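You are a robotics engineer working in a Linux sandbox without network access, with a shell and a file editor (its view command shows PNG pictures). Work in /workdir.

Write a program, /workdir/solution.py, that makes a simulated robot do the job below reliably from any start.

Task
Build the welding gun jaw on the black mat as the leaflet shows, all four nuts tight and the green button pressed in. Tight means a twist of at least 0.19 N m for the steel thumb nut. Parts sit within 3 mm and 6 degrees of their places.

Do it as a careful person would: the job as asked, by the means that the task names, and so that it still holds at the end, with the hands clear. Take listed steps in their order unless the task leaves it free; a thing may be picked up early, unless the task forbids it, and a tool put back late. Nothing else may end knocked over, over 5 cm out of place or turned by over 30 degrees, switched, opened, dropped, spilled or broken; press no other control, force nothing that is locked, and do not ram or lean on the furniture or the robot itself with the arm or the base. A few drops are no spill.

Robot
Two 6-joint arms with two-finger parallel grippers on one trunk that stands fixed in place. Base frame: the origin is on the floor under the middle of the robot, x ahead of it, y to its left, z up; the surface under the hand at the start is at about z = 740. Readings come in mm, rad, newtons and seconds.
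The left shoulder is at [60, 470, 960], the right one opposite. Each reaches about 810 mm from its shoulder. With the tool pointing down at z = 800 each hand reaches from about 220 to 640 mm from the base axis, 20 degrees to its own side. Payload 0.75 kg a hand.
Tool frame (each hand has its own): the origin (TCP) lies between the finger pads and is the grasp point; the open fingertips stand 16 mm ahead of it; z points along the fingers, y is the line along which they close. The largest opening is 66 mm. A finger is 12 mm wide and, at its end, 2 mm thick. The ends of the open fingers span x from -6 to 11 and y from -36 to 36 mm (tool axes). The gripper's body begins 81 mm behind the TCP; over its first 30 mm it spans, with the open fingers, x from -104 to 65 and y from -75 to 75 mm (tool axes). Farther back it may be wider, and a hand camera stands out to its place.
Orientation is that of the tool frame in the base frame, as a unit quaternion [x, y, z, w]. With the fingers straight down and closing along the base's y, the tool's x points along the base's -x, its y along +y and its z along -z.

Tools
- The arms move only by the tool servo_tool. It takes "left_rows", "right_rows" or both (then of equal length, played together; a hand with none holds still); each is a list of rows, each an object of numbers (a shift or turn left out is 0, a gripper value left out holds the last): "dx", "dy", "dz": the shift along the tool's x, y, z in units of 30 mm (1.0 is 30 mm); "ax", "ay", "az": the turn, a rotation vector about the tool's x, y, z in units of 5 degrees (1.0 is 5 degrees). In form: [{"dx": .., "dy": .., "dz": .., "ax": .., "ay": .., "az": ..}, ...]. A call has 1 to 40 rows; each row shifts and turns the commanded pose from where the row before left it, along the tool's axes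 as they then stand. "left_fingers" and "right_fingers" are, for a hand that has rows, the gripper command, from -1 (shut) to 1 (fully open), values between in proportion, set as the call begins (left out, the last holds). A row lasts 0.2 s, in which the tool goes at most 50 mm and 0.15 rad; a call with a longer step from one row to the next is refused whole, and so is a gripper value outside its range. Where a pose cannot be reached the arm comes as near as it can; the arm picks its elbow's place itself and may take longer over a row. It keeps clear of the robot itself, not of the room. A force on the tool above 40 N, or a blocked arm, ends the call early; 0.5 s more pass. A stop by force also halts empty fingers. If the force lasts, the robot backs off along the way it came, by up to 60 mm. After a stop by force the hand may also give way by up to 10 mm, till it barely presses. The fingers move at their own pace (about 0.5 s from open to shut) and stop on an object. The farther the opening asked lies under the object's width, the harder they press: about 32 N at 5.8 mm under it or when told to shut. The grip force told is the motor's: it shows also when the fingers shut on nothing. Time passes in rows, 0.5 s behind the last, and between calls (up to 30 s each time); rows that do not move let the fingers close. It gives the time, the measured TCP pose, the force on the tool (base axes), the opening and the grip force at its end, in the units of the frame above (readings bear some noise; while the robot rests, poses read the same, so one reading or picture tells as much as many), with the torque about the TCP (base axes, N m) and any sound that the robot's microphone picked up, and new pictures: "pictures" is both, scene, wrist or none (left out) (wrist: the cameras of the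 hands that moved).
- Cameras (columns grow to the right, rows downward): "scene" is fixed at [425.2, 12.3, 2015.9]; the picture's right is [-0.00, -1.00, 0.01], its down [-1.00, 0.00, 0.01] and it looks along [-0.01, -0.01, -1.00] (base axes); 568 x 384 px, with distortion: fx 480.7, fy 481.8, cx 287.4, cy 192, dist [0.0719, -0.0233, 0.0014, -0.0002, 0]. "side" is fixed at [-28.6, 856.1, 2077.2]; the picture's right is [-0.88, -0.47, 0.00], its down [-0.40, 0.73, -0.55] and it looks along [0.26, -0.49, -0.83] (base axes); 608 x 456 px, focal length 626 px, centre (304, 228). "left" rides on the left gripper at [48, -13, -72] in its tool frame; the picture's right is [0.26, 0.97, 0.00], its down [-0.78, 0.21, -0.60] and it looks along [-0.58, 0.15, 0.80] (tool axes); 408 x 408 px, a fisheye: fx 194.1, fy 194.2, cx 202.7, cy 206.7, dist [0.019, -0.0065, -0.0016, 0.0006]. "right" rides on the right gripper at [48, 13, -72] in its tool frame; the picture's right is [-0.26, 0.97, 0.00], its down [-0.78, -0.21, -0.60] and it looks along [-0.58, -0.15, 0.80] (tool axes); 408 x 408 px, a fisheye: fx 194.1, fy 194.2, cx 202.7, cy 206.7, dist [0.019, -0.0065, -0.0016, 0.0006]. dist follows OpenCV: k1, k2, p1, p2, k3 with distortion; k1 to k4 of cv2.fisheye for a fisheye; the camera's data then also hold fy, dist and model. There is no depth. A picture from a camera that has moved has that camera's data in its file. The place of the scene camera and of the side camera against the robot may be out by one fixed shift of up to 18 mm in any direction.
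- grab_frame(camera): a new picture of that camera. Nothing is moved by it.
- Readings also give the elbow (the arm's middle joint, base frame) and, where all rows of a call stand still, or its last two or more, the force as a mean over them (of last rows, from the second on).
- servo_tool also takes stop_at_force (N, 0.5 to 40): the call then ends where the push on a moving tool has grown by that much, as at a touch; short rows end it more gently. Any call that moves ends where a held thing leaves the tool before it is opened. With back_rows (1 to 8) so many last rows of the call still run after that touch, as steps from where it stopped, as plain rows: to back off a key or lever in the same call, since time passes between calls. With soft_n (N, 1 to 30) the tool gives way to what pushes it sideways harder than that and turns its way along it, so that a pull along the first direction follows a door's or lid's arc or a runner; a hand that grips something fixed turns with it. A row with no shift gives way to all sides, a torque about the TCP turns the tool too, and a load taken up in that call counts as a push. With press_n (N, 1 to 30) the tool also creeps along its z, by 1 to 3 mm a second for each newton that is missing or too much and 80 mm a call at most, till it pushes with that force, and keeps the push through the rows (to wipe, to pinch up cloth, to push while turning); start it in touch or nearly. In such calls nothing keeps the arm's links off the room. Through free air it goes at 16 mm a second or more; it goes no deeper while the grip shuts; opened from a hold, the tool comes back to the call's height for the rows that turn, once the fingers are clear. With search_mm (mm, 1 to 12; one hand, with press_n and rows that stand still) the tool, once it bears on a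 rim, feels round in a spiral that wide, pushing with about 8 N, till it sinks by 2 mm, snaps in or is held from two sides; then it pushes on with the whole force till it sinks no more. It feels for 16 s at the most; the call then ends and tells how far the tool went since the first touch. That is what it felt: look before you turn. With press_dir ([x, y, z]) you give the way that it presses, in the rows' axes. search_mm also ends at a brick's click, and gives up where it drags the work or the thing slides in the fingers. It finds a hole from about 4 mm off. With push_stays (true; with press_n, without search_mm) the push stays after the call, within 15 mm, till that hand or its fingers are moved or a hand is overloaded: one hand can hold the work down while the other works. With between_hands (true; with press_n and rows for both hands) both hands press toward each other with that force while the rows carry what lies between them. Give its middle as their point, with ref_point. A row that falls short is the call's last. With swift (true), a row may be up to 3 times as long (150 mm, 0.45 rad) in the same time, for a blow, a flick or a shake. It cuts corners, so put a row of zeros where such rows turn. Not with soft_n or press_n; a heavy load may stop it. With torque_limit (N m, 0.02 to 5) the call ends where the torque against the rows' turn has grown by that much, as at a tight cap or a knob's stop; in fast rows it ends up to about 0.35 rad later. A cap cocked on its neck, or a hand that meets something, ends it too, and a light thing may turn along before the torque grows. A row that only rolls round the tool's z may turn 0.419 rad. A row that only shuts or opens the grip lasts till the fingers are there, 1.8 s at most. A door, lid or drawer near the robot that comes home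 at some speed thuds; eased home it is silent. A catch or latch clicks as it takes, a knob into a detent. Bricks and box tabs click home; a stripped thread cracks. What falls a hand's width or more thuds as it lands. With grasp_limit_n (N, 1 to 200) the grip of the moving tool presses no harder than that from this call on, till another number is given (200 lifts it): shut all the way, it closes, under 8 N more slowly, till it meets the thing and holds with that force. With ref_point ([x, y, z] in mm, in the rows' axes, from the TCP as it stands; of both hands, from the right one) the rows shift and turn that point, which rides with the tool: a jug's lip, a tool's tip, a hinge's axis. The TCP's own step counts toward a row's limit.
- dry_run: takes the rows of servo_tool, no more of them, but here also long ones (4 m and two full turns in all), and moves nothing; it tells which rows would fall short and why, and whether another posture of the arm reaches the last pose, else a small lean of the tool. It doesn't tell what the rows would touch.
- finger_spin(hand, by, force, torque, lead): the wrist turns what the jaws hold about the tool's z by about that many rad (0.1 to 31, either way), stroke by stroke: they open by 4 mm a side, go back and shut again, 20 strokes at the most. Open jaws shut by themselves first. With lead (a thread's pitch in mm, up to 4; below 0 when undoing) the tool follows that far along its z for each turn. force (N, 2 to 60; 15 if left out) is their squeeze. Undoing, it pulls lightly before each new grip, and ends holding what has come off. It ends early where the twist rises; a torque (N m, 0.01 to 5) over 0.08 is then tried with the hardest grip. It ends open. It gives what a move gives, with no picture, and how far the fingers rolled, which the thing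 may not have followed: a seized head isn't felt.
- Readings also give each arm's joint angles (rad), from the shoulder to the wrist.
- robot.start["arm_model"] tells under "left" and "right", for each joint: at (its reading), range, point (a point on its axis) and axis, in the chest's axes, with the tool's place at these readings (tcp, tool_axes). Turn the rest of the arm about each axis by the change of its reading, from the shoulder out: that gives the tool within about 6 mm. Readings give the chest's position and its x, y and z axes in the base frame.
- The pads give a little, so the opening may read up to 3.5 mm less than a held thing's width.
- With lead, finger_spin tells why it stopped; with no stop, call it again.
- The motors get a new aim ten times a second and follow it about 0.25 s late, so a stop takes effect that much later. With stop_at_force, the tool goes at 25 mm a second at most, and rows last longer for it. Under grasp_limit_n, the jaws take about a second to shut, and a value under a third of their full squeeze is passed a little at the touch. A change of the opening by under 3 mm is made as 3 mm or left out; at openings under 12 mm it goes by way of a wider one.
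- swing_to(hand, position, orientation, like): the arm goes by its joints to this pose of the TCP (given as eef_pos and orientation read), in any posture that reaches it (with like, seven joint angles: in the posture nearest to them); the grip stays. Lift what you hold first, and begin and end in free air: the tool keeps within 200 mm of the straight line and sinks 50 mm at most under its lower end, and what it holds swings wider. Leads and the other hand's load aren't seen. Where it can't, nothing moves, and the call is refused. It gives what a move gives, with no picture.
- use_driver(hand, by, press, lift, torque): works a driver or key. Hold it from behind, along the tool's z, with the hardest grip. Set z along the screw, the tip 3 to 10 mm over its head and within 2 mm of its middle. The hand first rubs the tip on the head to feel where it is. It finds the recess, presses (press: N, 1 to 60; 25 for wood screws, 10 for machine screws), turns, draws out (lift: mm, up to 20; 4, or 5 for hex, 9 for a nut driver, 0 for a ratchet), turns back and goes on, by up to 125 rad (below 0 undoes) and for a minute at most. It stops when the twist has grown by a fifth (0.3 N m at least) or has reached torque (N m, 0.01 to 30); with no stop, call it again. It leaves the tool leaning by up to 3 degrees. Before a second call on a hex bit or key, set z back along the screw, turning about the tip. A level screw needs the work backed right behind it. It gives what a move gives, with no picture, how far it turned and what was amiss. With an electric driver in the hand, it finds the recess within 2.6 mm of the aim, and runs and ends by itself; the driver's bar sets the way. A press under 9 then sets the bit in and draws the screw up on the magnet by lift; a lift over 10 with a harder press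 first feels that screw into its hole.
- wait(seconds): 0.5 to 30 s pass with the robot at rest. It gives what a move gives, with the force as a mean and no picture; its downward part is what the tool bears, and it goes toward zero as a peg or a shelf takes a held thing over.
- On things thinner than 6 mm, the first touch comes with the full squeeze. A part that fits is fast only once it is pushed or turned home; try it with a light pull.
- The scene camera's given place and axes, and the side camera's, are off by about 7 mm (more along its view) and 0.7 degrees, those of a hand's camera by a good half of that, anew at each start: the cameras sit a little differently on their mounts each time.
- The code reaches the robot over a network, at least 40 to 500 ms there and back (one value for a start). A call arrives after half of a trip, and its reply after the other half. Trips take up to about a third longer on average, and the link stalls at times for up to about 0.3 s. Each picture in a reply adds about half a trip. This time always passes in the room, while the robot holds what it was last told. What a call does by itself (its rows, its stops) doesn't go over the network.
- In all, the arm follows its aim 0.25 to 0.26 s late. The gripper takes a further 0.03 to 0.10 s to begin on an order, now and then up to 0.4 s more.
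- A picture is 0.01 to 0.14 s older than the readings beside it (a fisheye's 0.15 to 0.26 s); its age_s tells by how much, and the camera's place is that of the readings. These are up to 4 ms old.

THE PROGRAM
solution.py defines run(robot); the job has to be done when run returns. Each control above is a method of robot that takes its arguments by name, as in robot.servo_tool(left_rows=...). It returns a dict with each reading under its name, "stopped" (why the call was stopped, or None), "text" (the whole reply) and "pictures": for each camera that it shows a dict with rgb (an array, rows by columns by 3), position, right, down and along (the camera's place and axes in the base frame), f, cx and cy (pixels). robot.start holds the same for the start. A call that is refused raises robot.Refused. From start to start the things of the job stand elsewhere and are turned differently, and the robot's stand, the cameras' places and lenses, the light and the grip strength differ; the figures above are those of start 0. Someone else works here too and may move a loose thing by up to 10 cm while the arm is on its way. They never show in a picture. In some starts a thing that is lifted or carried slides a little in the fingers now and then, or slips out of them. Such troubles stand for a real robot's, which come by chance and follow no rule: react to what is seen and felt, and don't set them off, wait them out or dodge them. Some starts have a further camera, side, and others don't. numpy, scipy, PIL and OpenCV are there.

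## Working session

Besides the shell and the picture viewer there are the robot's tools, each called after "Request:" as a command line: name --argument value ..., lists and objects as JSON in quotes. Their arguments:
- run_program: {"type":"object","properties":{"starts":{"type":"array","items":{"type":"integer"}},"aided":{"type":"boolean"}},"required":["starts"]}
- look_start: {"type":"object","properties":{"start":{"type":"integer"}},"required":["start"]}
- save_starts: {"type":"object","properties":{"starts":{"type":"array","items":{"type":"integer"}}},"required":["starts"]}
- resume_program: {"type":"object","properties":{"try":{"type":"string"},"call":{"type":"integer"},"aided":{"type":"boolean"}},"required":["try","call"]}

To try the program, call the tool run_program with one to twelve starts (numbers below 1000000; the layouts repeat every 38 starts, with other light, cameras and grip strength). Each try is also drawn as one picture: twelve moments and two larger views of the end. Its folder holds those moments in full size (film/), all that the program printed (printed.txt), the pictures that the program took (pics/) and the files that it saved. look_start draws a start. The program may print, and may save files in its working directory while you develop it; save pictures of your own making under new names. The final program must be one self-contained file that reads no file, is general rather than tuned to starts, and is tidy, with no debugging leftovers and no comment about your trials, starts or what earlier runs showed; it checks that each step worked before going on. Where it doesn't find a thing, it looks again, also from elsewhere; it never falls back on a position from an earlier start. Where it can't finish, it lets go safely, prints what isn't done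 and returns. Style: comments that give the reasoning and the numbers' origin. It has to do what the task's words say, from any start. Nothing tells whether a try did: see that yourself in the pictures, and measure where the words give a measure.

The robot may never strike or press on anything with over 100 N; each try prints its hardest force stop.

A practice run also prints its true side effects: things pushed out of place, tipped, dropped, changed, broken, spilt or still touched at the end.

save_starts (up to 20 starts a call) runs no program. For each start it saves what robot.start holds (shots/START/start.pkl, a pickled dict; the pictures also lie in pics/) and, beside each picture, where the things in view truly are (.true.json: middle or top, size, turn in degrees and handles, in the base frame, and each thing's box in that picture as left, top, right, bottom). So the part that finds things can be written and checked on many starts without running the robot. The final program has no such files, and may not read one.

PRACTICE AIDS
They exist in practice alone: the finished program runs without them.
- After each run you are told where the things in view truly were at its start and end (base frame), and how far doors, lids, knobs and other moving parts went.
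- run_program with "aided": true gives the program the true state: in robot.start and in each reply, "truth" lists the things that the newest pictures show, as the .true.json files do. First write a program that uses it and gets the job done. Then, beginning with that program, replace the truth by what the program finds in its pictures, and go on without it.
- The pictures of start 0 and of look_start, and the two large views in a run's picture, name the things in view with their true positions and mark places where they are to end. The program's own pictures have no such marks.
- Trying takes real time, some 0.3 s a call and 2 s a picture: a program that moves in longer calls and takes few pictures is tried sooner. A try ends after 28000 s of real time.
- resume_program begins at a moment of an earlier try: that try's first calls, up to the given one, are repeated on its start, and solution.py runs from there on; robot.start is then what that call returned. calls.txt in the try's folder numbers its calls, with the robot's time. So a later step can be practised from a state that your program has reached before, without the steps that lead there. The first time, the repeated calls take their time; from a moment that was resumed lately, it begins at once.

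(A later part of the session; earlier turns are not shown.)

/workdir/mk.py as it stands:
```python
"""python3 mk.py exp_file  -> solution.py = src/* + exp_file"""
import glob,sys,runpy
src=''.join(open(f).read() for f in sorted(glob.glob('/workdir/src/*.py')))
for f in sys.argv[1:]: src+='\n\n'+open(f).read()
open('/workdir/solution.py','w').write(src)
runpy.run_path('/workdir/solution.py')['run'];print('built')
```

```bash
cd /workdir && cat src/g_finder.py | head -330
```

```text
# ----------------------------------------------------------------------------------------------
# Finding things whose places are not known
# ----------------------------------------------------------------------------------------------
def wood_colour(views):
    """The bench is most of what a hand's camera sees below it, and the only large thing of its hue."""
    colours = np.vstack([log_colours(view.rgb[20:200:4, 60:350:4]).reshape(-1, 3) for view in views])
    return np.median(colours[(abs(colours[:, :2] - (0.26, -0.37)) < (0.18, 0.23)).all(1) & (colours[:, 2] > 4.2)], 0)


def tints(rgb, wood):
    """Colours as PAINTS has them; taking off the wood's removes the camera's cast and exposure."""
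    return log_colours(rgb) - wood.astype(np.float32)


def likeness(tint, paint, shade=1.0):
    """0 to 1: how well colours suit a paint, from full light to this much of the way to shade."""
    lit, shaded, scatter = np.array(PAINTS[paint], np.float32)
    off, way = (tint - lit) / scatter, (shaded - lit) / scatter * np.float32(shade)
    off -= np.clip(off @ way / (way @ way), 0, 1)[..., None] * way
    return 1 / (1 + (np.einsum("...i,...i", off, off) / 6) ** 2)


class Sheet:
    """A picture as it falls on the bench's plane, where every solid's image is convex."""
    CELL, HALF = 2.0, 165

    def __init__(self, view):
        self.view, self.eye = view, view.eye.copy()
        steps = np.arange(-self.HALF, self.HALF) * self.CELL
        points = np.stack(np.broadcast_arrays(self.eye[0] + steps[:, None], self.eye[1] + steps, TABLE), -1)
        pixels = view.pixels(points).astype(np.float32)
        self.rgb = cv2.remap(cv2.GaussianBlur(view.rgb, (3, 3), 0.6), pixels, None, cv2.INTER_LINEAR)
        free = view.sees(points[::3, ::3].reshape(-1, 3)).reshape(len(steps) // 3, -1).astype(np.uint8)
        free = cv2.erode(cv2.resize(free, self.rgb.shape[:2], interpolation=cv2.INTER_NEAREST), np.ones((13, 13)))
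        # Slanting views are coarse and see less behind things.
        self.weight = (free * np.clip(1.15 - (np.hypot(steps[:, None], steps) / steps[-1]) ** 2 * 1.15, 0, 1)).astype(np.float32)
        self.odd = None

    def channel(self, name):
        if name == "edges":
            return edge_field(self.rgb.astype(np.float32) @ View.MIX.T, lambda slope: self.view.clarity(0.7 * slope))
        return self.odd if name == "odd" else likeness(tints(self.rgb, self.view.arm.wood), name)

    def cells(self, points, parts=1):
        """Where points show, as (column, row), in these parts of a cell."""
        stretch = (self.eye[2] - TABLE) / np.maximum(self.eye[2] - points[:, 2:], 20)
        return np.rint(parts * ((points[:, 1::-1] - self.eye[1::-1]) * stretch / self.CELL + self.HALF)).astype(np.int32)

    def mark_odd(self, things, bench):
        """Marks the colours and edges that the known things don't account for."""
        size, near = self.weight.shape, np.ones((3, 3))
        faces, labels, lines = [None, ("wood", 1.0)], np.zeros(size, np.uint8), np.zeros((*size, 3), np.float32)
        cv2.fillConvexPoly(labels, self.cells(bench), 1)
        rim = cv2.polylines(np.zeros(size, np.uint8), [self.cells(bench)], True, 1, 7)
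        things = [t for t in things if norm((t.middle - self.eye)[:2]) < self.HALF * self.CELL + t.shape.radius]
        pieces = [(apply(t.T, np.vstack([p.skin[:, :3], p.creases[:, :3]])), p, t.kind) for t in things for p in t.shape.pieces]
        blind = np.zeros(size, np.uint8)
        for points, piece, kind in sorted(pieces, key=lambda entry: entry[0][:, 2].max() + (entry[1].paint == "hole")):
            outline = cv2.convexHull(self.cells(points))
            if piece.paint == "hole":
                cv2.fillConvexPoly(labels, cv2.convexHull(self.cells(points[points[:, 2] > points[:, 2].max() - 1.5])), 0)
            elif len(piece.limbs) or kind in (LEAFLET, CYLINDER):  # round metal has highlights and mirror images all over
                cv2.fillConvexPoly(labels if kind is TRAY else blind, outline, int(kind is not TRAY))
            else:
                top = cv2.convexHull(self.cells(points[points[:, 2] > points[:, 2].max() - 1.5]))
                for polygon, face in ((outline, (piece.paint, 1.3)), (top, (piece.paint, 0.45))):
                    faces += [face] * (face not in faces)
                    cv2.fillConvexPoly(labels, polygon, faces.index(face))
        for thing in things:
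            known = self.view.lines_of(thing.shape, thing.T)
            ends = [self.cells(known["points"] + 4 * way * known["tangents"]) for way in (-1, 1)]
            across = unit(np.diff([self.cells(known["points"] + way * known["tangents"], 100) for way in (-1, 1)], axis=0)[0][:, ::-1] * (1, -1))
            for a, b, direction in zip(*ends, doubled(across)):
                cv2.line(lines, tuple(map(int, a)), tuple(map(int, b)), (*map(float, direction), 1), 3)
        tint, field = tints(self.rgb, self.view.arm.wood), self.channel("edges")
        explained = cv2.dilate((labels == 0).astype(np.float32), near)
        for label, face in enumerate(faces[1:], 1):
            explained = np.maximum(explained, likeness(tint, *face) * cv2.dilate((labels == label).astype(np.uint8), near))
        # An edge is accounted for by a known line that runs nearby in the same direction.
        edges = np.maximum(norm(field) - 1.3 * np.maximum((field * lines[..., :2]).sum(-1), 0), 0)
        self.blind = cv2.dilate(blind, near)
        odd = np.maximum((1 - explained) * (1 - 0.5 * lines[..., 2]), cv2.dilate(edges, np.ones((2, 2))))
        self.odd = (odd * (1 - 0.7 * rim) * (1 - self.blind)).astype(np.float32)


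class Relief:
    """What several pictures show at each place of the bench and each height above it."""
    CORNER, SIZE = np.array([150.0, -660]), (345, 700)  # all that the hands can reach

    def __init__(self, views):
        self.sheets = [Sheet(view) for view in views]
        self.layers = {}

    def gather(self, images, level):
        total = np.zeros(self.SIZE + images[0].shape[2:], np.float32)
        for sheet, image in zip(self.sheets, images):
            shrink = 1 - level / (sheet.eye[2] - TABLE)
            row, column = (sheet.eye[:2] - self.CORNER) / Sheet.CELL - Sheet.HALF * shrink
            total += cv2.warpAffine(image, np.array([[shrink, 0, column], [0, shrink, row]]), self.SIZE[::-1])
        return total

    def layer(self, name, level, doubt=0.1):
        """A channel's mean over the pictures that see a place, with a prior of this weight for 'nothing there'."""
        if (name, level) not in self.layers:
            if name == "seen":
                self.layers[name, level] = self.gather([sheet.weight for sheet in self.sheets], level)
            else:
                images = [(sheet.channel(name).T * sheet.weight.T).T for sheet in self.sheets]
                self.layers[name, level] = (self.gather(images, level).T / (self.layer("seen", level).T + doubt)).T
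        return self.layers[name, level]

    def places(self, cells):
        return self.CORNER + np.asarray(cells) * Sheet.CELL

    def cells(self, points):
        return np.rint((points[:, 1::-1] - self.CORNER[::-1]) / Sheet.CELL).astype(np.int32)

    def bench(self):
        """The corners of the bench top as far as it shows."""
        wood = cv2.morphologyEx((self.layer("wood", 0) > 0.45).astype(np.uint8), cv2.MORPH_OPEN, np.ones((7, 7)))
        corners = self.places(cv2.convexHull(np.argwhere(wood).astype(np.int32))[:, 0])
        return np.c_[corners, np.full(len(corners), TABLE)]

    def draw(self, layer, anchors, paint, known, random, count=30000):
        """Poses (x, y, yaw) that lay one of anchors on a place of their paint that no known thing takes."""
        free = np.zeros(self.SIZE, np.uint8)
        cv2.fillConvexPoly(free, self.cells(self.bench()), 1)
        for thing in known:
            for piece in thing.shape.pieces[:1] if thing.kind in (TRAY, LEAFLET) else thing.shape.pieces:
                if thing.kind in (TRAY, LEAFLET) or piece.paint == paint != "black":
                    cv2.fillConvexPoly(free, cv2.convexHull(self.cells(apply(thing.T, piece.skin[:, :3]))), 0)
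        cells = np.argwhere(free & (cv2.blur(layer, (3, 3)) > 0.45))
        if not len(cells):
            return np.zeros((0, 3))
        yaws = random.uniform(-np.pi, np.pi, count)
        arms = np.exp(1j * yaws) * (random.choice(anchors, count)[:, :2] @ (1, 1j))
        return np.c_[self.places(random.choice(cells, count)) - np.c_[arms.real, arms.imag], yaws]

    def search(self, kind, R, level, random, known, beside=None):
        """Likely poses (score, T) of a large thing that rests with rotation R on this level, off the known things."""
        T = shifted(pose(R=R), -Z * ((kind.shape.cloud @ R[2]).min() - level))
        skin, paints = apply(T, kind.shape.skin[:, :3]), kind.shape.paint
        eye = apply(inverse(T), Z * 1e4)
        up = (kind.shape.skin[:, 3:] @ R[2] > 0.45) & (skin[:, 2] < 45) & ~kind.shape.hides(kind.shape.skin[:, :3], eye)
        lines = kind.shape.lines(eye)
        lines = some(lines, lines["facing"] & ~kind.shape.hides(lines["points"], eye) & (abs(lines["tangents"] @ R[2]) < 0.5))
        points, across = apply(T, lines["points"]), unit(np.cross(lines["tangents"] @ R.T, Z))
        lines = some(dict(points=points, across=across, outward=unit(lines["outward"] @ R.T * (1, 1, 0))), points[:, 2] < 45)
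        # Probes: (layer, points, directions of edges or None, weight). The layers are made at one height each.
        height = lambda points: int(4 * round(np.median(points[:, 2]) / 4))
        pick = random.permutation(len(lines["points"]))[:70]
        probes = [("edges", lines["points"][pick], lines["across"][pick], 1.2)]
        for paint in set(paints[up]):
            probes.append((paint, random.permutation(skin[up & (paints == paint)])[:30], None, (paints[up] == paint).mean() ** 0.5))
        main, anchors = max(probes[1:], key=lambda probe: probe[3])[:2]
        ring = lines["points"][pick] + 7 * lines["outward"][pick]
        ring = ring[~kind.shape.hides(apply(inverse(T), ring * (1, 1, 0)), eye, 3)]
        probes.append((beside, ring, None, 0.7) if beside else (main, ring, None, -0.7))
        layers = [self.layer(name, height(points)) for name, points, _, _ in probes]

        def score(poses, blur):
            total, (c, s) = 0, np.array([np.cos(poses[:, 2:]), np.sin(poses[:, 2:])], np.float32)
            for layer, (_, points, across, weight) in zip(layers, probes):
                x, y = points[:, :2].T.astype(np.float32) / Sheet.CELL
                origin = ((poses[:, :2] - self.CORNER) / Sheet.CELL).astype(np.float32)
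                values = cv2.remap(cv2.GaussianBlur(layer, (0, 0), blur), origin[:, 1:] + s * x + c * y, origin[:, :1] + c * x - s * y, cv2.INTER_LINEAR)
                if across is not None:  # the sheets' columns run along y, their rows along x
                    values = blur * (values * doubled(np.stack([s * across[:, 0] + c * across[:, 1], c * across[:, 0] - s * across[:, 1]], -1))).sum(-1)
                total = total + weight * values.mean(1)
            return total / sum(max(probe[3], 0) for probe in probes)

        poses = self.draw(self.layer(main, height(anchors)), anchors, main, known, random)
        if not len(poses):
            return []
        for blur, keep, jitter in ((2.5, 400, 7), (2, 300, 4), (1.5, 200, 2.5), (1, 100, 1.2), (1, 60, 0)):
            scores = score(poses, blur)
            order = np.argsort(-scores)
            # One survivor for each neighbourhood of poses, so that the second best place stays in the race.
            _, first = np.unique(np.floor(poses[order] / (12, 12, 0.25)), axis=0, return_index=True)
            best = order[np.sort(first)[:keep]]
            noise = random.normal(size=(25, len(best), 3)) * jitter * (1, 1, 1.5 / kind.shape.radius)
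            noise[0] = 0
            found, poses = poses[best], (poses[best] + noise).reshape(-1, 3)
        distinct = []
        for merit, (x, y, yaw) in zip(scores[best], found):
            U = flat_pose(x, y, TABLE, yaw) @ T
            if all(norm(gap(U, other) * [1, 1, 1, 50, 50, 50]) > 20 for _, other in distinct):
                distinct.append((merit, U))
        return distinct[:6]


class Glance:
    """The part of a picture round one place, for trying out what small thing might be there."""
    HALF = 52

    def __init__(self, sheet, place):
        view = self.view = sheet.view
        self.scale = min(1.0, 1.1 * norm(place - view.eye) / view.focal[0])  # close pictures are scaled down to about 1 px a mm
        self.centre = view.pixels(place)
        steps = np.arange(-self.HALF, self.HALF + 1) / self.scale
        pixels = (self.centre + np.stack(np.meshgrid(steps, steps), -1)).astype(np.float32)
        rgb = cv2.remap(view.rgb, pixels, None, cv2.INTER_LINEAR)
        self.tint = tints(rgb, view.arm.wood)
        self.edges = cv2.GaussianBlur(edge_field(rgb.astype(np.float32) @ View.MIX.T, view.clarity), (3, 3), 0.5)
        cells = ((view.on_level(pixels, TABLE) - sheet.eye)[..., 1::-1] / Sheet.CELL + Sheet.HALF).astype(np.float32)
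        self.odd = cv2.remap(cv2.dilate(sheet.odd, np.ones((2, 2))), cells, None, cv2.INTER_LINEAR)
        self.free = cv2.remap(sheet.weight, cells, None, cv2.INTER_NEAREST) > 0
        self.edges *= (self.free * (0.35 + 0.65 * cv2.dilate(self.odd, np.ones((5, 5)))))[..., None]
        self.paints = {}

    def spot(self, points):
        return (self.view.pixels(points) - self.centre) * self.scale + self.HALF

    def paint(self, name):
        if name not in self.paints:
            # Bare metal mirrors its surroundings, so a wall that doesn't stand out says little against it.
            doubt = 0.15 if name == "steel" else 0.4
            fits = likeness(self.tint, name)
            self.paints[name] = ((fits * self.odd * (1 + doubt) - doubt - 0.5 * (1 - fits) * self.odd) * self.free).astype(np.float32)
        return self.paints[name]

    def merits(self, kind, T, shifts, others=()):
        """The evidence, in px of clear edge, for a thing of this kind at T shifted by each of shifts."""
        shape, view, eye = kind.shape, self.view, apply(inverse(T), self.view.eye)
        lines = view.lines_of(shape, T)
        skin, slant = apply(T, shape.skin[:, :3]), (shape.skin[:, 3:] * unit(eye - shape.skin[:, :3])).sum(1)
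        points = np.vstack([lines["points"], skin])
        shown = np.r_[np.ones(len(lines["points"]), bool), slant > 0.25] & ~shape.hides(apply(inverse(T), points), eye)
        if others:
            shown[shown] = view.sees(points[shown], others)
        lines, facing = some(lines, shown[:len(lines["points"])]), shown[len(lines["points"]):]
        per_mm = self.scale * view.focal[0] / norm(eye - shape.middle)
        _, normals, _ = view.across(lines["points"], lines["tangents"])
        lengths = 2.5 * per_mm * norm(np.cross(lines["tangents"], unit(lines["points"] - view.eye)))
        middle = apply(T, shape.middle)
        moves = (self.spot(middle + shifts) - self.spot(middle))[:, None]
        total = (((View.sample(self.edges, self.spot(lines["points"]) + moves) * doubled(normals)).sum(-1) - 0.14) * lengths).sum(1)
        if facing.any():
            area = cv2.contourArea(cv2.convexHull(self.spot(skin).astype(np.float32))) * facing.sum() / (slant > 0.25).sum()
            total += 0.13 * area * View.sample(self.paint(shape.paint[0]), self.spot(skin[facing]) + moves) @ (slant[facing] / slant[facing].sum())
        return total


class Finder(Scene):
    LOOSE = spread((3, 3, 2.5), (2.5, 2.5, 2))

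    def __init__(self):
        super().__init__()
        self.bench = None  # the corners of the bench top
        self.unknown = []  # places where something shows that is none of the known things
        self.vacant = []  # places where a close look has found no part

    def settle(self, views):
        """Steadies the views that show known things, the most telling ones first."""
        sure = [thing for thing in self.things if thing.sure]
        amount = lambda view: sum(len(lines["points"]) for *_, lines in self.sightings(view, [t for t in sure if t not in view.used], 330))
        for count, view in sorted(((amount(view), view) for view in views), key=lambda pair: -pair[0]):
            if count > 30:
                self.steady(view)

    def start_over(self):
        """Fits all pictures anew to all that has been found, since early fits to few lines can have gone astray."""
        self.P[:] = 0
        for member in self.members:
            self.P[member.slot, member.slot] = member.prior
        for arm in {view.arm for view in self.views}:
            present = arm.q
            arm.tool.errors.values[:] = 0
            arm.tool.absorb(-arm.tool.rest)
            for view in self.views:
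                if view.arm is arm:
                    arm.tool.moved_to(view.q)
                    view.frame.reset(np.eye(4), np.zeros((6, 6)), arm.camera)
                    view.frame.hang_on(None)
                    view.used = set()
            arm.tool.moved_to(present)
        self.settle(self.views)

    def facing(self, thing, views, most=6):
        """The views that show most of a thing."""
        seen = [(sum(1 / norm(lines["points"] - view.eye) ** 2), view) for v in views for view, _, lines in self.sightings(v, [thing])]
        return [view for _, view in sorted(seen, key=lambda pair: -pair[0])[:most]]

    def find_base(self, views):
        """The first things to be found, in pictures whose poses are still several degrees off."""
        rough, tried = RESTING + spread((10, 10, 0.5), (0, 0, 3)), []
        for _, T in Relief(views).search(BASE, np.eye(3), 2, self.random, [], "black")[:4]:
            plate = self.put(BASE, T, rough)
            shares = [(self.fit([view], [plate]).share(), view) for view in self.facing(plate, views, 4)]
            self.forget(plate)
            if shares:
                tried.append((np.mean([share for share, _ in shares]), T, max(shares, key=lambda pair: pair[0])[1]))
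        share, T, view = max(tried, key=lambda entry: entry[0], default=(0, None, None))
        if share > 0.55:
            plate = self.put(BASE, T, rough)
            plate.prior = RESTING + spread((3.5, 3.5, 0.5), (0, 0, 2))
            self.steady(view)
            self.settle(self.facing(plate, [other for other in views if other.arm is view.arm], 4))
        return share > 0.55

    def overlap(self, kind, T, leave_out=()):
        """The share of a thing that would lie inside known things."""
        skin = kind.shape.skin[::1 + len(kind.shape.skin) // 300]
        points = apply(T, skin[:, :3] - 1.5 * skin[:, 3:])
        inside = np.zeros(len(points), bool)
        for thing in self.things:
            if thing not in leave_out and norm(thing.middle - apply(T, kind.shape.middle)) < thing.shape.radius + kind.shape.radius:
                inside |= thing.shape.sunk(apply(inverse(thing.T), points), 1)
        return inside.mean()

    def find_leaflet(self, relief):
        """The leaflet stands about a hand's width behind the mat, where the wood ends along a line of its width."""
        seen = relief.layer("seen", 0)
        wood = 2 * relief.layer("wood", 0) - seen / (seen + 0.1)  # 1 on wood, -1 off it, 0 where no picture shows
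        probes = np.add.outer(np.arange(-245, 246, 10), 1j * np.array([-12, -4, 4, 12])).ravel()
        signs = np.where((abs(probes.real) < 210) & (probes.imag > 0), -1, 1)
        behind = apply(self.one(BASE).T, (105, 225, 0))[:2]
        best = np.r_[behind, heading(self.one(BASE).T)][None]
        for width in (1, 0.2, 0.05):
            poses = best[np.arange(9000) % len(best)] + self.random.uniform(-width, width, (9000, 3)) * (70, 190, 0.4)
            cells = ((poses[:, :2] - relief.CORNER) @ (1, 1j) + np.exp(1j * poses[:, 2]) * probes[:, None]).T / Sheet.CELL
            scores = cv2.remap(wood, cells.imag.astype(np.float32), cells.real.astype(np.float32), cv2.INTER_LINEAR) @ signs
            best = poses[np.argsort(0.03 * norm(poses[:, :2] - behind) - scores)[:10]]
        self.put(LEAFLET, flat_pose(*best[0, :2], TABLE, best[0, 2]), RESTING).sure = False

    def find_large(self, kind, relief, views):
        """Looks for one more thing of a large kind."""
        guesses = [(merit, T) for R in kind.rests for level in ((0, 12) if kind is STRIP else (0,))
```

```bash
cd /workdir && cat src/g_finder.py | tail -n +331; cat dv.py x4.py ck.py sim.py t33.py lg.sh
```

```text
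                   for merit, T in relief.search(kind, R, level, self.random, self.things, "wood" if kind is MAT else None)]
        if kind is RACK:  # its strips hide most of it, but tell where it may be
            guesses += [(0.5, flat_pose(*apply(strip.T, (0, y, 0))[:2], TABLE, heading(strip.T)))
                        for strip in self.all(STRIP) for y in (-29, 29) if strip.middle[2] > TABLE + 12]
        vacant = lambda T: kind is MAT or self.overlap(kind, T) < 0.12 and all(
            norm((twin.middle - apply(T, kind.shape.middle))[:2]) > 20 for twin in self.all(kind))
        guesses = sorted((guess for guess in guesses if vacant(guess[1])), key=lambda guess: -guess[0])
        level = RESTING + spread((3.5, 3.5, 0), (0, 0, 2))
        tried = []
        for merit, T in guesses[:6]:
            if merit > max(0.05, 0.7 * guesses[0][0]):
                # First as lying level; only if that fits badly as leaning on something.
                for handicap, covariance in ((0, level), (0.06, self.LOOSE), (0.08, 9 * self.LOOSE))[:3 if kind in MOVABLE else 1]:
                    thing = self.put(kind, T, about_middle(kind, T, covariance))
                    match = self.fit(self.facing(thing, views, 4), [thing])
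                    self.forget(thing)
                    found = nudged(T, match.steps.reshape(-1, 6).mean(0)) if match and handicap else T
                    if match and vacant(found):
                        tried.append((match.share() + 0.6 * merit - handicap, match.share(), found, self.LOOSE if handicap else level))
                    if not match or match.share() > 0.75:
                        break
        _, share, T, covariance = max(tried, key=lambda entry: entry[0], default=(0, 0, None, None))
        if share < (0.3 if kind is RACK else 0.5):  # the rack is only kept clear of
            return None
        thing = self.put(kind, T, about_middle(kind, T, covariance))
        match = self.fit(self.facing(thing, views, 6), [thing])
        match.keep()
        thing.share, thing.sure = match.share(), kind is not RACK
        return thing

    def find_furniture(self):
        """Finds the large things in the first round of pictures, each find steadying the pictures for the next."""
        if not self.find_base(self.views):
            return False
        for kinds in ((MAT,), (TRAY, STRAIGHT, HOOKED), (TOP, STRIP, STRIP, CYLINDER), (TRAY, STRAIGHT, HOOKED, TOP, STRIP, CYLINDER, RACK)):
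            if RACK in kinds:
                self.start_over()
            else:
                self.settle([view for view in self.views if TOP in kinds or view.arm.side == "left"])
            steadied = {view.arm for view in self.views if view.used}
            views = [view for view in self.views if view.arm in steadied]
            relief = Relief(views)
            for kind in kinds:
                if self.lacking([kind]):
                    self.find_large(kind, relief, views)
        if self.lacking([MAT]):  # it lies under the plate, also where it doesn't show well
            self.put(MAT, self.one(BASE).T @ pose((124.5, 49.5, -2.2)), RESTING).sure = False
        self.find_leaflet(relief)
        self.bench = relief.bench()
        return True

    def supports(self, place, radius=9):
        """The heights above the bench of what a small thing at this place could stand on, or in."""
        around = np.vstack([place * (1, 1, 0), place * (1, 1, 0) + radius * circle(Z, 6)])
        heights = np.arange(62, -1, -0.5)
        column = (around[:, None] + (TABLE + heights[:, None]) * Z).reshape(-1, 3)
        solid = np.zeros(len(column), bool)
        levels = set()
        for thing in self.things:
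            if thing.kind not in (LEAFLET, *SMALL) and norm((thing.middle - place)[:2]) < thing.shape.radius + radius:
                solid |= thing.shape.depth(apply(inverse(thing.T), column)) < 0
                for x, y, z0, z1, _ in thing.shape.bores:
                    if norm((apply(thing.T, (x, y, z1)) - place)[:2]) < radius:
                        levels |= {thing.T[2, 3] - TABLE + z for z in (z0, z0 + 5)}
        solid[len(heights) - 1::len(heights)] = True
        levels |= set(heights[solid.reshape(len(around), -1).argmax(1)])
        levels = sorted(levels)
        return [level for k, level in enumerate(levels) if k == 0 or level - levels[k - 1] > 1.4]

    def oddities(self, relief, things):
        """Places (x, y, z) where all pictures show something that is not known, the clearest first."""
        for sheet in relief.sheets:
            sheet.mark_odd(things, self.bench)
        levels, layers = (8, 16, 26, 36), []
        for level in levels:
            seen = relief.gather([sheet.weight * (1 - sheet.blind) for sheet in relief.sheets], level)
            odd = relief.gather([sheet.weight * (1 - sheet.blind) * cv2.GaussianBlur(sheet.odd, (0, 0), 2) for sheet in relief.sheets], level)
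            layers.append(odd / (seen + 0.35))
        best, level = np.max(layers, 0), np.argmax(layers, 0)
        inner = cv2.fillConvexPoly(np.zeros(relief.SIZE, np.uint8), relief.cells(self.bench), 1)
        best *= cv2.erode(inner, np.ones((5, 5)))
        cells = np.argwhere((best >= cv2.dilate(best, np.ones((13, 13)))) & (best > 0.22))
        cells = cells[np.argsort(-best[tuple(cells.T)])[:40]]
        return [(best[tuple(cell)], np.r_[relief.places(cell), TABLE + levels[level[tuple(cell)]]]) for cell in cells]

    def guesses(self, glances, place, kinds, leaning):
        """(merit, kind, T) for each way in which a thing of these kinds could be at a place, best first.

        Those of the kinds in leaning may also lean on an edge or in a hole.
        """
        levels, found = self.supports(place), []
        for kind in kinds:
            steps = np.arange(-6, 7) * 1.5 if kind is not WHITE_WASHER else np.arange(-14, 15) * 2.0
            grid = np.array(list(itertools.product(steps, steps, np.array(levels) - levels[0])))
            if sum(np.maximum(glance.paint(kind.shape.paint[0])[36:-36, 36:-36], 0).sum() for glance in glances) < 6 * len(glances):
                continue
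            leans = (32, 60, 120, 148)[:4 - 2 * kind.two_faced] if kind in leaning and len(levels) > 1 else ()
            for R in kind.rests + [rot(Y * lean * DEG) for lean in leans]:
                yaws = [0] if abs(R[2, 2]) > 0.99 else np.arange(0, 180 if kind.two_faced else 360, 30) * DEG
                best = []
                for yaw in yaws:
                    T = kind.resting(rot(Z * yaw) @ R, *place[:2], TABLE + levels[0])
                    merits = sum(glance.merits(kind, T, grid) for glance in glances)
                    best.append((merits.max(), kind, shifted(T, grid[merits.argmax()])))
                found.append(max(best, key=lambda guess: guess[0]))
        return sorted(found, key=lambda guess: -guess[0])

    def identify(self, sheets, place, kinds, leaning=(NUT,)):
        """What is at a place: (merit per picture, share of its lines seen, kind, T) for the likeliest answers."""
        others = [(t.shape, t.T) for t in self.things if t.kind is not MAT]
        top = max((TABLE + level + 4 for level in self.supports(place) if level < 30), default=0)
        around = np.r_[place[:2], max(place[2], top)] + 8 * np.vstack([circle(Z, 4), Z])
        sheets = [(sheet.view.sees(around, others).mean() ** 2 / norm(place - sheet.eye), sheet) for sheet in sheets]
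        sheets = [sheet for worth, sheet in sorted(sheets, key=lambda pair: -pair[0])[:4] if worth > 1 / 450]
        if not sheets:
            return []
        glances, answers = [Glance(sheet, place) for sheet in sheets], []
        guesses = self.guesses(glances, place, kinds, leaning)
        for merit, kind, T in guesses[:5]:
            if merit > 0.5 * max(guesses[0][0], 0):
                upright = abs(T[2, 2]) > 0.99
                thing = self.put(kind, T, about_middle(kind, T, spread((1.2, 1.2, 1.5), (2, 2, 0) if upright else 9)))
                match = self.fit([sheet.view for sheet in sheets], [thing], least=3)
                self.forget(thing)
                if match:
                    T = nudged(T, match.steps.reshape(-1, 6).mean(0))
                    merit = sum(glance.merits(kind, T, np.zeros((1, 3)), others)[0] for glance in glances)
                    answers.append((merit / len(glances), match.share(), kind, T))
        return sorted(answers, key=lambda answer: -answer[0])

    def confirm(self, thing):
        """Decides afresh, from the present close pictures, whether a small part is at its place and how it lies.

        If another kind of part is there instead, that one is added.
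        """
        others = [other for other in self.things if other is not thing]
        sheets = [Sheet(view) for view in self.views]
        for sheet in sheets:
            sheet.mark_odd(others, self.bench)
        self.things.remove(thing)
        answers = self.identify(sheets, thing.middle, SMALL, SMALL)
        self.answers = answers
        # From this near, a true part shows about 0.8 of its lines, and a chance likeness under 0.5.
        # A hole in bare metal looks like a pin's head, and one part too many has to be very plain.
        least = lambda kind: 40 if not self.lacking([kind]) else 25 if kind in (PIN, NUT) else 12
        answers = [(merit, kind, T) for merit, share, kind, T in answers
                   if merit > least(kind) and share > (0.5 if merit > 45 else 0.6) and self.has_room(kind, T)]
        self.things.append(thing)
        if not answers:
            return False
        _, kind, T = next((answer for answer in answers if answer[1] is thing.kind and answer[0] > 0.75 * answers[0][0]), answers[0])
        found = thing if kind is thing.kind else self.put(kind, T, RESTING)
        # The bench's height is known better than a picture tells that of a part on it.
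        above = apply(T, kind.shape.cloud)[:, 2].min() - TABLE
        on_bench = abs(above) < 2.5 and self.supports(apply(T, kind.shape.middle)) == [0]
        T = shifted(T, -above * on_bench * Z)
        found.reset(T, about_middle(kind, T, spread((1, 1, 0.3 if on_bench else 1), (1, 1, 0) if abs(T[2, 2]) > 0.99 else 4)))
        if found is not thing:
            self.things.remove(thing)
        if match := self.fit(self.views, [found], least=3):
            match.keep()
        if found is not thing:
            self.things.append(thing)
        found.doubtful = False
        return found is thing

    def has_room(self, kind, T):
        """Whether a small part could be at T among the known things."""
        middle = apply(T, kind.shape.middle)
        return self.overlap(kind, T) < 0.3 and all(norm(thing.middle - middle) > 11 for thing in self.all(*SMALL) if not thing.built)

    def lacking(self, kinds):
        return [kind for kind in kinds for _ in range(kind.count - len(self.all(kind)))]

    def find_small(self, relief):
        """Adds the small parts that are lacking and show in a relief."""
        odd = self.oddities(relief, self.things)
        lacking = set(self.lacking(SMALL))
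        tries = [(place, lacking) for _, place in odd]
        # Washers hardly stand out of the tray, but its stands are made for them.
        tries += [(apply(tray.T, (x, y, 29)), lacking & {WHITE_WASHER, BROWN_WASHER}) for tray in self.all(TRAY) for x, y, _ in TRAY_STANDS]
        answers = [(*answer, k) for k, (place, kinds) in enumerate(tries) for answer in self.identify(relief.sheets, place, kinds)]
        self.answers, explained = answers, set()
        for merit, share, kind, T, k in sorted(answers, key=lambda answer: -answer[0]):
            doubtful = merit < 25 or share < 0.65
            ruled_out = doubtful and any(norm(place - apply(T, kind.shape.middle)) < 14 for place in self.vacant)
            if merit > 4 and share > 0.3 and self.lacking([kind]) and k not in explained and not ruled_out and self.has_room(kind, T):
                thing = self.put(kind, T, about_middle(kind, T, spread(1, (1.5, 1.5, 0) if abs(T[2, 2]) > 0.99 else 5)))
                thing.merit, thing.share, thing.sure, thing.doubtful = merit, share, False, doubtful
                explained.add(k)
        self.unknown = self.unexplained([place for _, place in odd] + self.unknown)

    def unexplained(self, places):
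        """Those of places that no small part, close look or earlier one of them accounts for."""
        accounted = [(thing.middle, thing.shape.radius + 4) for thing in self.all(*SMALL) if not thing.doubtful] + [(place, 14) for place in self.vacant]
        left = []
        for place in places:
            if all(norm((place - other)[:2]) > radius for other, radius in accounted):
                left.append(place)
                accounted.append((place, 14))
        return left


def about_middle(kind, T, covariance):
    """The covariance of a pose whose turns are about the thing's middle, not its origin."""
    M = carry(-T[:3, :3] @ kind.shape.middle)
    return M @ covariance @ M.T
# dev harness: logs, overlays, checkpoints for resume
import pickle,time,os,re,sys,traceback,glob,copyreg
np.set_printoptions(precision=2,suppress=True,linewidth=170)
KINDS={k.name:k for k in list(globals().values()) if isinstance(k,Kind)}
class Dev:
    calls=0;n=0;B=None;log=None;t=0
def say(*a):
    if Dev.log is None: Dev.log=open('log.txt','w')
    print(f'[{Dev.calls} {Dev.t:.0f}s]',*a,file=Dev.log,flush=True)
def extra(r): return ' | '.join(l for l in r['text'].split('\n') if not re.match(r'(left|right|chest|time)[_ :]',l))
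def d6(v): return np.r_[v[:3],v[3:]/DEG]
class Counted:
    def __init__(s,r): s.r=r;s.start=r.start;s.Refused=r.Refused
    def __getattr__(s,n):
        def f(**k):
            if n!='dry_run': Dev.calls+=1
            r=getattr(s.r,n)(**k);Dev.t=r.get('time',Dev.t)
            if extra(r) or r.get('stopped'): say('   REPLY',n,r.get('stopped'),extra(r)[:400])
            return r
        return f
class PK(pickle.Pickler):
    def persistent_id(s,o):
        if isinstance(o,Kind) and o.name in KINDS: return('k',o.name)
        if isinstance(o,Shape):
            for k in KINDS.values():
                if k.shape is o: return('s',k.name)
        if isinstance(o,Counted): return('r',0)
        if isinstance(o,type) and globals().get(o.__name__) is o and o.__module__==Kind.__module__: return('c',o.__name__)
        if o is Tool.Errors: return('e',0)
class UP(pickle.Unpickler):
    def persistent_load(s,p):
        return {'k':lambda:KINDS[p[1]],'s':lambda:KINDS[p[1]].shape,'r':lambda:s.robot,'c':lambda:globals()[p[1]],'e':lambda:Tool.Errors}[p[0]]()
def checkpoint(B,tag=''):
    for a in B.arms: a.reply={k:v for k,v in a.reply.items() if k!='pictures'}
    B.scene.answers=None
    PK(open(f'ck_{Dev.calls}_{Dev.t:.1f}.pkl','wb')).dump((B,Dev.calls,[[round(x,3) for x in B.last['%s_joint angles'%h]] for h in('left','right')] if hasattr(B,'last') else None));tag and say('CHECKPOINT',tag)
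def restore(robot):
    t=robot.start['time']
    if t<1: return None
    fs=sorted(glob.glob(f'/workdir/runs/*/ck_*_{t:.1f}.pkl'),key=os.path.getmtime)
    if not fs:
        fs=sorted(glob.glob(f'/workdir/runs/*/ck_*.pkl'),key=lambda f:abs(float(f[:-4].split('_')[-1])-t))[:6]
    best=None
    for f in fs:
        u=UP(open(f,'rb'));u.robot=robot;B,c,_=u.load();e=sum(abs(a.angles(robot.start)-a.q).sum() for a in B.arms)
        if best is None or e<=best[0]: best=(e,B,c,f)
    e,B,Dev.calls,f=best;say('restored',f,e)
    upgrade(B)
    for a in B.arms: a.read(robot.start)
    return B
def overlay(S,v,tag=''):
    im=cv2.resize(v.rgb,None,fx=2,fy=2,interpolation=cv2.INTER_CUBIC)
    for _,t,L in S.sightings(v,S.things,least=1):
        for p in v.pixels(L['points'])[::2]: cv2.circle(im,tuple(np.round(((p+.5)*2-.5)*4).astype(int)),3,(0,255,0) if t is v.arm.held else (255,0,255),-1,cv2.LINE_AA,2)
    cv2.imwrite(f'o{Dev.n:03d}.jpg',im[...,::-1],[cv2.IMWRITE_JPEG_QUALITY,80]);Dev.n+=1
def spy(cls,name,after=None,before=None):
    f=getattr(cls,name)
    def g(self,*a,**k):
        if before: before(self,*a,**k)
        t=time.process_time();r=f(self,*a,**k)
        if after: after(self,r,time.process_time()-t,*a,**k)
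        return r
    setattr(cls,name,g)
def _look(s,v,dt,arm,unsure=None):
    m=v.steadied;say(f'   o{Dev.n} {arm.side[0]}',m and f'{m.share():.2f} s{m.surprise():.1f} n{len(m.sightings)}',f'F{arm.force} w{arm.width:.1f} z{arm.T[2,3]:.0f}',f'cpu{dt:.1f}');overlay(s.scene,v)
spy(Hands,'look',_look)
spy(Hands,'track',lambda s,r,dt,t,*a:(r<.7) and say(f'   track {t.kind.name} {r:.2f}'))
def _plan(s,r,dt,goals,between=(),grips=None,arms=None,grace=0):
    if not r: return say(f'  plan NONE cpu{dt:.1f}')
    f=lambda e:f"tilt {np.arccos(-e['tool'][2,2])/DEG:.0f} q6 {r['arm'].tool.solve(e['tool'])[5]/DEG:.0f} open {e['opening']:.0f} rise {e['rise']:.1f} {[b.kind.name for b in e['blockers']] or ''}" if e else ''
    say(f"  plan {r['arm'].side} g{grace} cost {r['cost']:.2f} {f(r['start'])} -> {'GOAL' if r['stop'] in goals else 'spot'} {r['stop'].T[:3,3].round()} {f(r['end'])} cpu{dt:.1f}")
spy(Planner,'plan',_plan)
spy(Finder,'confirm',lambda s,r,dt,t:say('  confirm',t.kind.name,r,t.middle.round(),[(k.name.split()[1],round(float(m)),round(float(sh),2),round(np.arccos(T[2,2])/DEG)) for m,sh,k,T in s.answers],f'cpu{dt:.1f}'))
spy(Hands,'take_hold',lambda s,r,dt,a,t:say(f'  hold w{a.width:.1f} mid',apply(t.local,t.shape.middle)))
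def _follow(s,r,dt,path,*a,**k):
    if len(path) and s.aim is not None: Dev.moves.append(dict(side=s.side,path=np.array(path),q=s.q,cmd=s.tool.solve(s.aim),lean=s.lean.copy(),f=s.force,free=k.get('free',True),held=s.held and s.held.kind.name,call=Dev.calls,learned=s.learned+s.droop))
Dev.moves=[]
spy(Arm,'follow',_follow)
spy(Hands,'search',lambda s,r,dt,*a:say('  found',[t.middle.round() for t in s.scene.all(a[0])]),lambda s,k,near=None:say('  SEARCH',k.name,near))
def _take(s,v,dt,arm,pic):
    if Dev.survey is not None: Dev.survey.append((arm.side,dict({k:x for k,x in arm.reply.items() if k!='truth'},pictures={arm.side:pic})))
Dev.survey=None
spy(Scene,'take',_take)
def _surveyed(B,r,dt):
    pickle.dump(dict(start={k:v for k,v in B.arms[0].robot.start.items()},log=Dev.survey),open('survey.pkl','wb'));Dev.survey=None
spy(Builder,'survey',_surveyed,lambda B:setattr(Dev,'survey',[]))
def _cf(s,t):
    Dev.cf+=1
    if Dev.cf<12: s.answers=None;PK(open(f'cf_{Dev.calls}.pkl','wb')).dump((s,t))
Dev.cf=0
spy(Finder,'confirm',None,_cf)
def start(robot):
    robot=Counted(robot);Dev.B=B=restore(robot) or Builder(robot);return B
def run(robot):
    try: main(robot)
    except Exception: say(traceback.format_exc());print(traceback.format_exc()[-200:]);Dev.B and checkpoint(Dev.B,'fail')
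    pickle.dump(Dev.moves,open('moves.pkl','wb'))
def truths(B,arm=None,names=None):
    out=[]
    for a in [B.busy or B.arms[0]]:
        for t in a.reply.get('truth') or []:
            if isinstance(t,dict) and norm((np.array(t['centre'])-B.base.middle)[:2])<170 and t not in out: out.append(t)
    for t in out:
        if names is None or names in t['name']: say('    TRUE',t['name'],apply(inverse(B.base.T),t['centre']).round(1),'yaw',t['yaw'],'tilt',t['tilt'],'foot/top',np.array(t['foot_top_z'])-742.3)

def upgrade(B):
    for a in B.arms: a.tool.__dict__.setdefault('payload',0.);a.__dict__.setdefault('held_width',a.width);a.__dict__.setdefault('calibrated',True)
    B.scene.__dict__.setdefault('vacant',[]);[t.__dict__.setdefault('doubtful',False) for t in B.scene.things];B.__dict__.setdefault('lost',[]);B.__dict__.setdefault('found_at',flat_pose(125,50,2.6,np.pi));B.__dict__.setdefault('upset',False)
    for old,new in zip(B.seats,leaflet_steps()):
        keep=dict(thing=old.thing,done=getattr(old,'done',old.thing is not None),place=getattr(old,'place',old.T),twist=getattr(old,'twist',0));old.__dict__.clear();old.__dict__.update(new.__dict__);old.__dict__.update(keep)
    B.seats[7].on=B.seats[6];B.seats[8].on=B.seats[5]
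def _check(s,r,dt,seat):
    t=seat.thing;say('  RESULT',apply(t.local,t.shape.middle)-apply(seat.place,t.shape.middle),'z',t.local[2,3].round(1),'tilt',(np.arccos(min(1,abs(t.local[2,2])))/DEG).round(1),'base',s.base.T[:2,3],round(heading(s.base.T)/DEG,1))
    truths(s,names=seat.kind.name.split()[-1] if seat.kind not in(STRAIGHT,HOOKED) else seat.kind.name.split()[0])
spy(Builder,'check',_check)
def _tr(self,*a): say('  TROUBLE',*a);Exception.__init__(self,*a)
Trouble.__init__=_tr
def _work(s,seat):
    if Dev.seat is not seat or seat.thing and seat.home: checkpoint(s);say('SEAT',s.seats.index(seat),seat.kind.name)
    Dev.seat=seat
Dev.seat=None
spy(Builder,'work_at',None,_work)
spy(Builder,'slide',lambda s,r,dt,h,g,w:say('  slide',r,d6(gap(s.base.T,s.scene.one(MAT).T@g))),lambda s,h,g,w:(checkpoint(s),say('SLIDE',d6(gap(s.base.T,s.scene.one(MAT).T@g)))))
spy(Builder,'workplace',lambda s,r,dt:say('  workplace',r is not None and d6(gap(s.base.T,r)),f'cpu{dt:.1f}'))
spy(Builder,'survey',lambda B,r,dt:say([(t.kind.name.split()[-1],t.middle.round().astype(int).tolist()) for t in B.scene.things],'LACK',[k.name for k in B.scene.lacking(MOVABLE)]))
spy(Fitting,'look',lambda s,r,dt,*a:say(f'     gate {s.gate} h {s.height:.1f} miss',d6(s.miss)[[0,1,3,4,5]]))
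spy(Fitting,'wobble',None,lambda s,h:say('     wobble'))
def allnuts(B,arm):
    out={}
    for t in arm.reply.get('truth') or []:
        if 'nut' in t['name'] and t['centre'][2]>780:
            p=apply(inverse(B.base.T),t['centre']);out[min(STUDS,key=lambda k:norm(p[:2]-STUDS[k]))]=(int(t['yaw']),int(t['foot_top_z'][0]))
        if 'handle' in t['name']: out['top']=(int(t['yaw']),t['tilt'],t['foot_top_z'])
    return dict(sorted(out.items())) or ''
spy(Screwing,'longest_stroke',lambda s,r,dt:say('  stroke',r[0].side,'lean',round(np.arcsin(r[1][0,2])/DEG),'arc',round((r[2][0]-r[2][-1])/DEG),f'cpu{dt:.1f}'))
spy(Screwing,'take_up',lambda s,r,dt,b:say(f'   foot {s.foot:.1f} miss',gap(s.tool(b[-1],s.foot),s.arm.T)[:3].round(1),'base',s.base.T[:2,3].round(1),round(heading(s.base.T)/DEG,1)))
spy(Screwing,'stroke',lambda s,r,dt,t,l:say(f'   made {(r[0][0]-r[0][-1])/DEG:.0f} M{r[1]:.2f} F{s.arm.force} w{s.arm.width}',s.arm.reply[s.arm.side+'_grip_force']))
spy(Screwing,'tighten',lambda s,r,dt:say(f'  TIGHT {r:.2f} foot {s.foot-s.seat.home:.1f}'))
spy(Screwing,'look',lambda s,r,dt:allnuts(s.builder,s.arm) and say('    TRUE',allnuts(s.builder,s.arm)))
def main(robot):
    B=start(robot);t=time.process_time()
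    try: B.build()
    except Trouble as e: B.upset=True;say('GAVE UP',e);print('gave up',e);checkpoint(B,'fail')
    B.lost=[];B.leave();say('DONE',B.undone(),'cpu',time.process_time()-t);print('end',round(Dev.t),B.undone()[:3],[round(s.twist,2) for s in B.seats[15:19]])
"""from ck import * ; B=load('013_start20',call) : offline access to a checkpoint with the present sources"""
import glob,os
os.environ.setdefault('OPENBLAS_NUM_THREADS','1')
exec(compile(''.join(open(f).read() for f in sorted(glob.glob('/workdir/src/*.py')))+open('/workdir/dv.py').read(),'all','exec'))
import sys as _s;Dev.log=_s.stdout
import vis
def load(run,call=None):
    fs=sorted(glob.glob(f'/workdir/runs/{run}*/ck_{call or "*"}_*.pkl'),key=lambda f:int(f.split('ck_')[1].split('_')[0]))
    u=UP(open(fs[-1],'rb'));u.robot=None;B=u.load()[0];upgrade(B);return B
"""offline planning test on the true layouts: python3 sim.py seed layouts.."""
from dev import *
import tab,built
exec(open('aid.py').read())
F=Fake(0)
NAME={BUSH:'brass pivot bush',SLEEVE:'white insulating sleeve',SPACER:'black spacer',PIN:'steel link pin',BUTTON:'green trigger button'}
def make(s,seed):
    rng=np.random.default_rng(seed*100+s);B=Builder(F);S=B.scene;T=tab.truth(s);from_truth(S,T)
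    base=B.base.T;x0=base[0,3]-205;y0=base[1,3]
    S.bench=np.array([(max(x0,165),y0-700,740),(x0+640,y0-700,740),(x0+640,y0+560,740),(max(x0,165),y0+560,740)],float)
    S.put(LEAFLET,shifted(base@flat_pose(105,240,0),-2.2*Z),RESTING)
    st=S.all(STRIP)
    if len(st)==2: S.put(RACK,flat_pose(*(st[0].middle+st[1].middle)[:2]/2,740,heading(st[0].T)),RESTING)
    for t in T:
        if t['tilt']:
            k={v:k for k,v in NAME.items()}.get(t['name']) or {'small air cylinder':CYLINDER,'brown insulating strip':STRIP}[t['name']]
            R=rot(Z*(rng.uniform(0,6.3) if k.profile else t['yaw']*DEG))@(rot(Y*t['tilt']*DEG) if k.profile else np.eye(3))
            S.put(k,k.resting(R,*t['centre'][:2],max(t['foot_top_z'][0],740)),RESTING)
    for k in S.lacking(MOVABLE):
        while 1:
            p=np.array([rng.uniform(x0+20,x0+430),rng.uniform(y0-130,y0+400),740]);G=Ground(S.things)
            pts=p+np.vstack([[0,0,0],13*circle(Z,8)]);h=G.under(pts,0)
            if h.max()-h.min()<1 and h.max()<760 and abs(h.max()-742)>1 and abs(h.max()-750)>1.5 and norm(p[:2]-(60,470))<760: break
        R=k.rests[rng.choice(len(k.rests),p=[.7,.1,.2])] if k is NUT else np.eye(3)
        S.put(k,k.resting(rot(Z*rng.uniform(0,6.3))@R,*p[:2],h.max()),RESTING)
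    for t in S.all(*MOVABLE): t.local=shifted(t.local,rng.normal(size=3)*(1,1,.5))
    return B,rng
def play(s,seed,verbose=False):
    B,rng=make(s,seed);S=B.scene;out=[];t0=time.time()
    for i,seat in enumerate(B.seats):
        if seat.kind is STRAIGHT:
            p=B.workplace()
            if p is not None:
                d=gap(B.base.T,p);ok=Planner(S,B.arms,B.seats[4].thing).plan([Stop(STRIP,p@B.seats[4].thing.local,10,80)])
                out.append(f"slide{d[0]:.0f},{d[1]:.0f},{d[5]/DEG:.0f}{'' if ok else ' **NOSLIDE**'}");home=B.base.T;B.base.local=p
        notes=[]
        for n in range(8):
            thing=min((t for t in S.all(seat.kind) if not t.built),key=lambda t:norm(t.middle-B.base.middle));st=seat
            try:
                while 1:
                    leg,h=B.next_leg(thing,st)
                    if not h: break
                    thing,st=h,None
            except Trouble as e:
                notes.append(f'**NONE {thing.kind.name} {thing.middle.round().astype(int).tolist()} y{heading(thing.T)/DEG:.0f} t{np.arccos(thing.T[2,2])/DEG:.0f}**')
                if verbose: return B,thing,st
                if st is None: S.forget(thing);S.put(thing.kind,thing.kind.resting(np.eye(3),400,650+0*n,740),RESTING);continue
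                leg=None;break
            tl=lambda e:np.arccos(-e['tool'][2,2])/DEG
            if leg['stop'].fussy:
                if tl(leg['end'])>32 or leg['stop'].grace: notes.append(f"{leg['arm'].side[0]}{tl(leg['end']):.0f}"+(f"g{leg['stop'].grace}" if leg['stop'].grace else ''))
                break
            notes.append(('via' if st else 'clear '+thing.kind.name.split()[1])+(f"g{leg['stop'].grace}" if leg['stop'].grace else ''))
            thing.local=shifted(leg['end']['part'],rng.normal(size=3)*(3,3,.5))
        else: notes.append('**ENDLESS**');thing=min((t for t in S.all(seat.kind) if not t.built),key=lambda t:norm(t.middle-B.base.middle))
        seat.place=seat.tipped@seat.T;thing.reset(seat.place,RESTING,B.base);thing.built=True;seat.thing=thing
        if seat.kind is TOP:
            for o in B.seats[5:9]: o.thing.local=o.T
        if seat.kind is NUT:
            try:
                sc=Screwing(B,seat);arc=(sc.turns[0]-sc.turns[-1])/DEG
                if arc<120: notes.append(f'arc{arc:.0f}')
            except Trouble: notes.append('**NOTURN**')
            thing.local=shifted(thing.local,-8*Z)
        if notes: out.append(f"{i}{seat.kind.name.split()[1][:3]}:"+','.join(notes))
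    if any(o.startswith('slide') for o in out) and not Planner(S,B.arms,S.one(TOP)).plan([Stop(TOP,home@S.one(TOP).local,10,80)]): out.append('**NOBACK**')
    print(s,B.base.T[:2,3].round().astype(int),' '.join(out),f'{time.time()-t0:.0f}s',flush=True)
if __name__=='__main__':
    for s in map(int,sys.argv[2:]): play(s,int(sys.argv[1]))
from sim import *
def why(B,thing,seat):
    P=Planner(B.scene,B.arms,thing);G=P.grips(thing.kind)
    print('WHY',thing.kind.name,thing.middle.round(),'tilt',round(np.arccos(thing.T[2,2])/DEG),'yaw',round(heading(thing.T)/DEG),'base',B.base.T[:2,3].round())
    for name,st in (('start',Stop(thing.kind,thing.T)),)+((('goal',B.seat_stop(seat)),) if seat else ()):
        st.rate(B.arms,G,3)
        print(' ',name,'finite by arm',np.isfinite(st.best).sum(1),'of',len(G['T']))
        for a in range(2):
            rows=[]
            for g,k in np.random.default_rng(0).permutation(np.argwhere(np.isfinite(st.costs[a])))[:600]:
                    pts,w=P.fixed.wants(B.arms[a],st.tools[g,k],(G['width'][g],G['width'][g]+7))
                    rows.append((round(float(w.max()),1),round(np.arccos(-st.tools[g,k,2,2])/DEG),pts[w.argmax()].round().astype(int).tolist()))
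            if rows: print('    ',a,sorted(rows)[:3])
        if not np.isfinite(st.best).any():
            for a in B.arms:
                sl=a.tool.slack(st.tools)-9*(st.tools[...,2,2]>-np.cos(62*DEG));g,k=np.unravel_index(sl.argmax(),sl.shape);print('     best slack',round(sl.max()/DEG,1),(a.tool.solve(st.tools[g,k])/DEG).round())
if __name__=='__main__':
  for s in map(int,sys.argv[2:]):
    r=play(s,int(sys.argv[1]),True)
    if r: print(s,end=' ');why(*r)
#!/bin/bash
# lg.sh run [tail] [all]
f=$(ls -d runs/$1*|head -1)/log.txt
if [ -z "$3" ]; then grep -v '^\[[0-9]* [0-9]*s\]    o' $f | grep -v '^    \|~~~' | cut -c1-190 | tail -${2:-60}; else cut -c1-190 $f | tail -$2; fi
```

```bash
cd /workdir && cp -r src src_bak4 && python3 mk.py dv.py x4.py
```

```text
built
```

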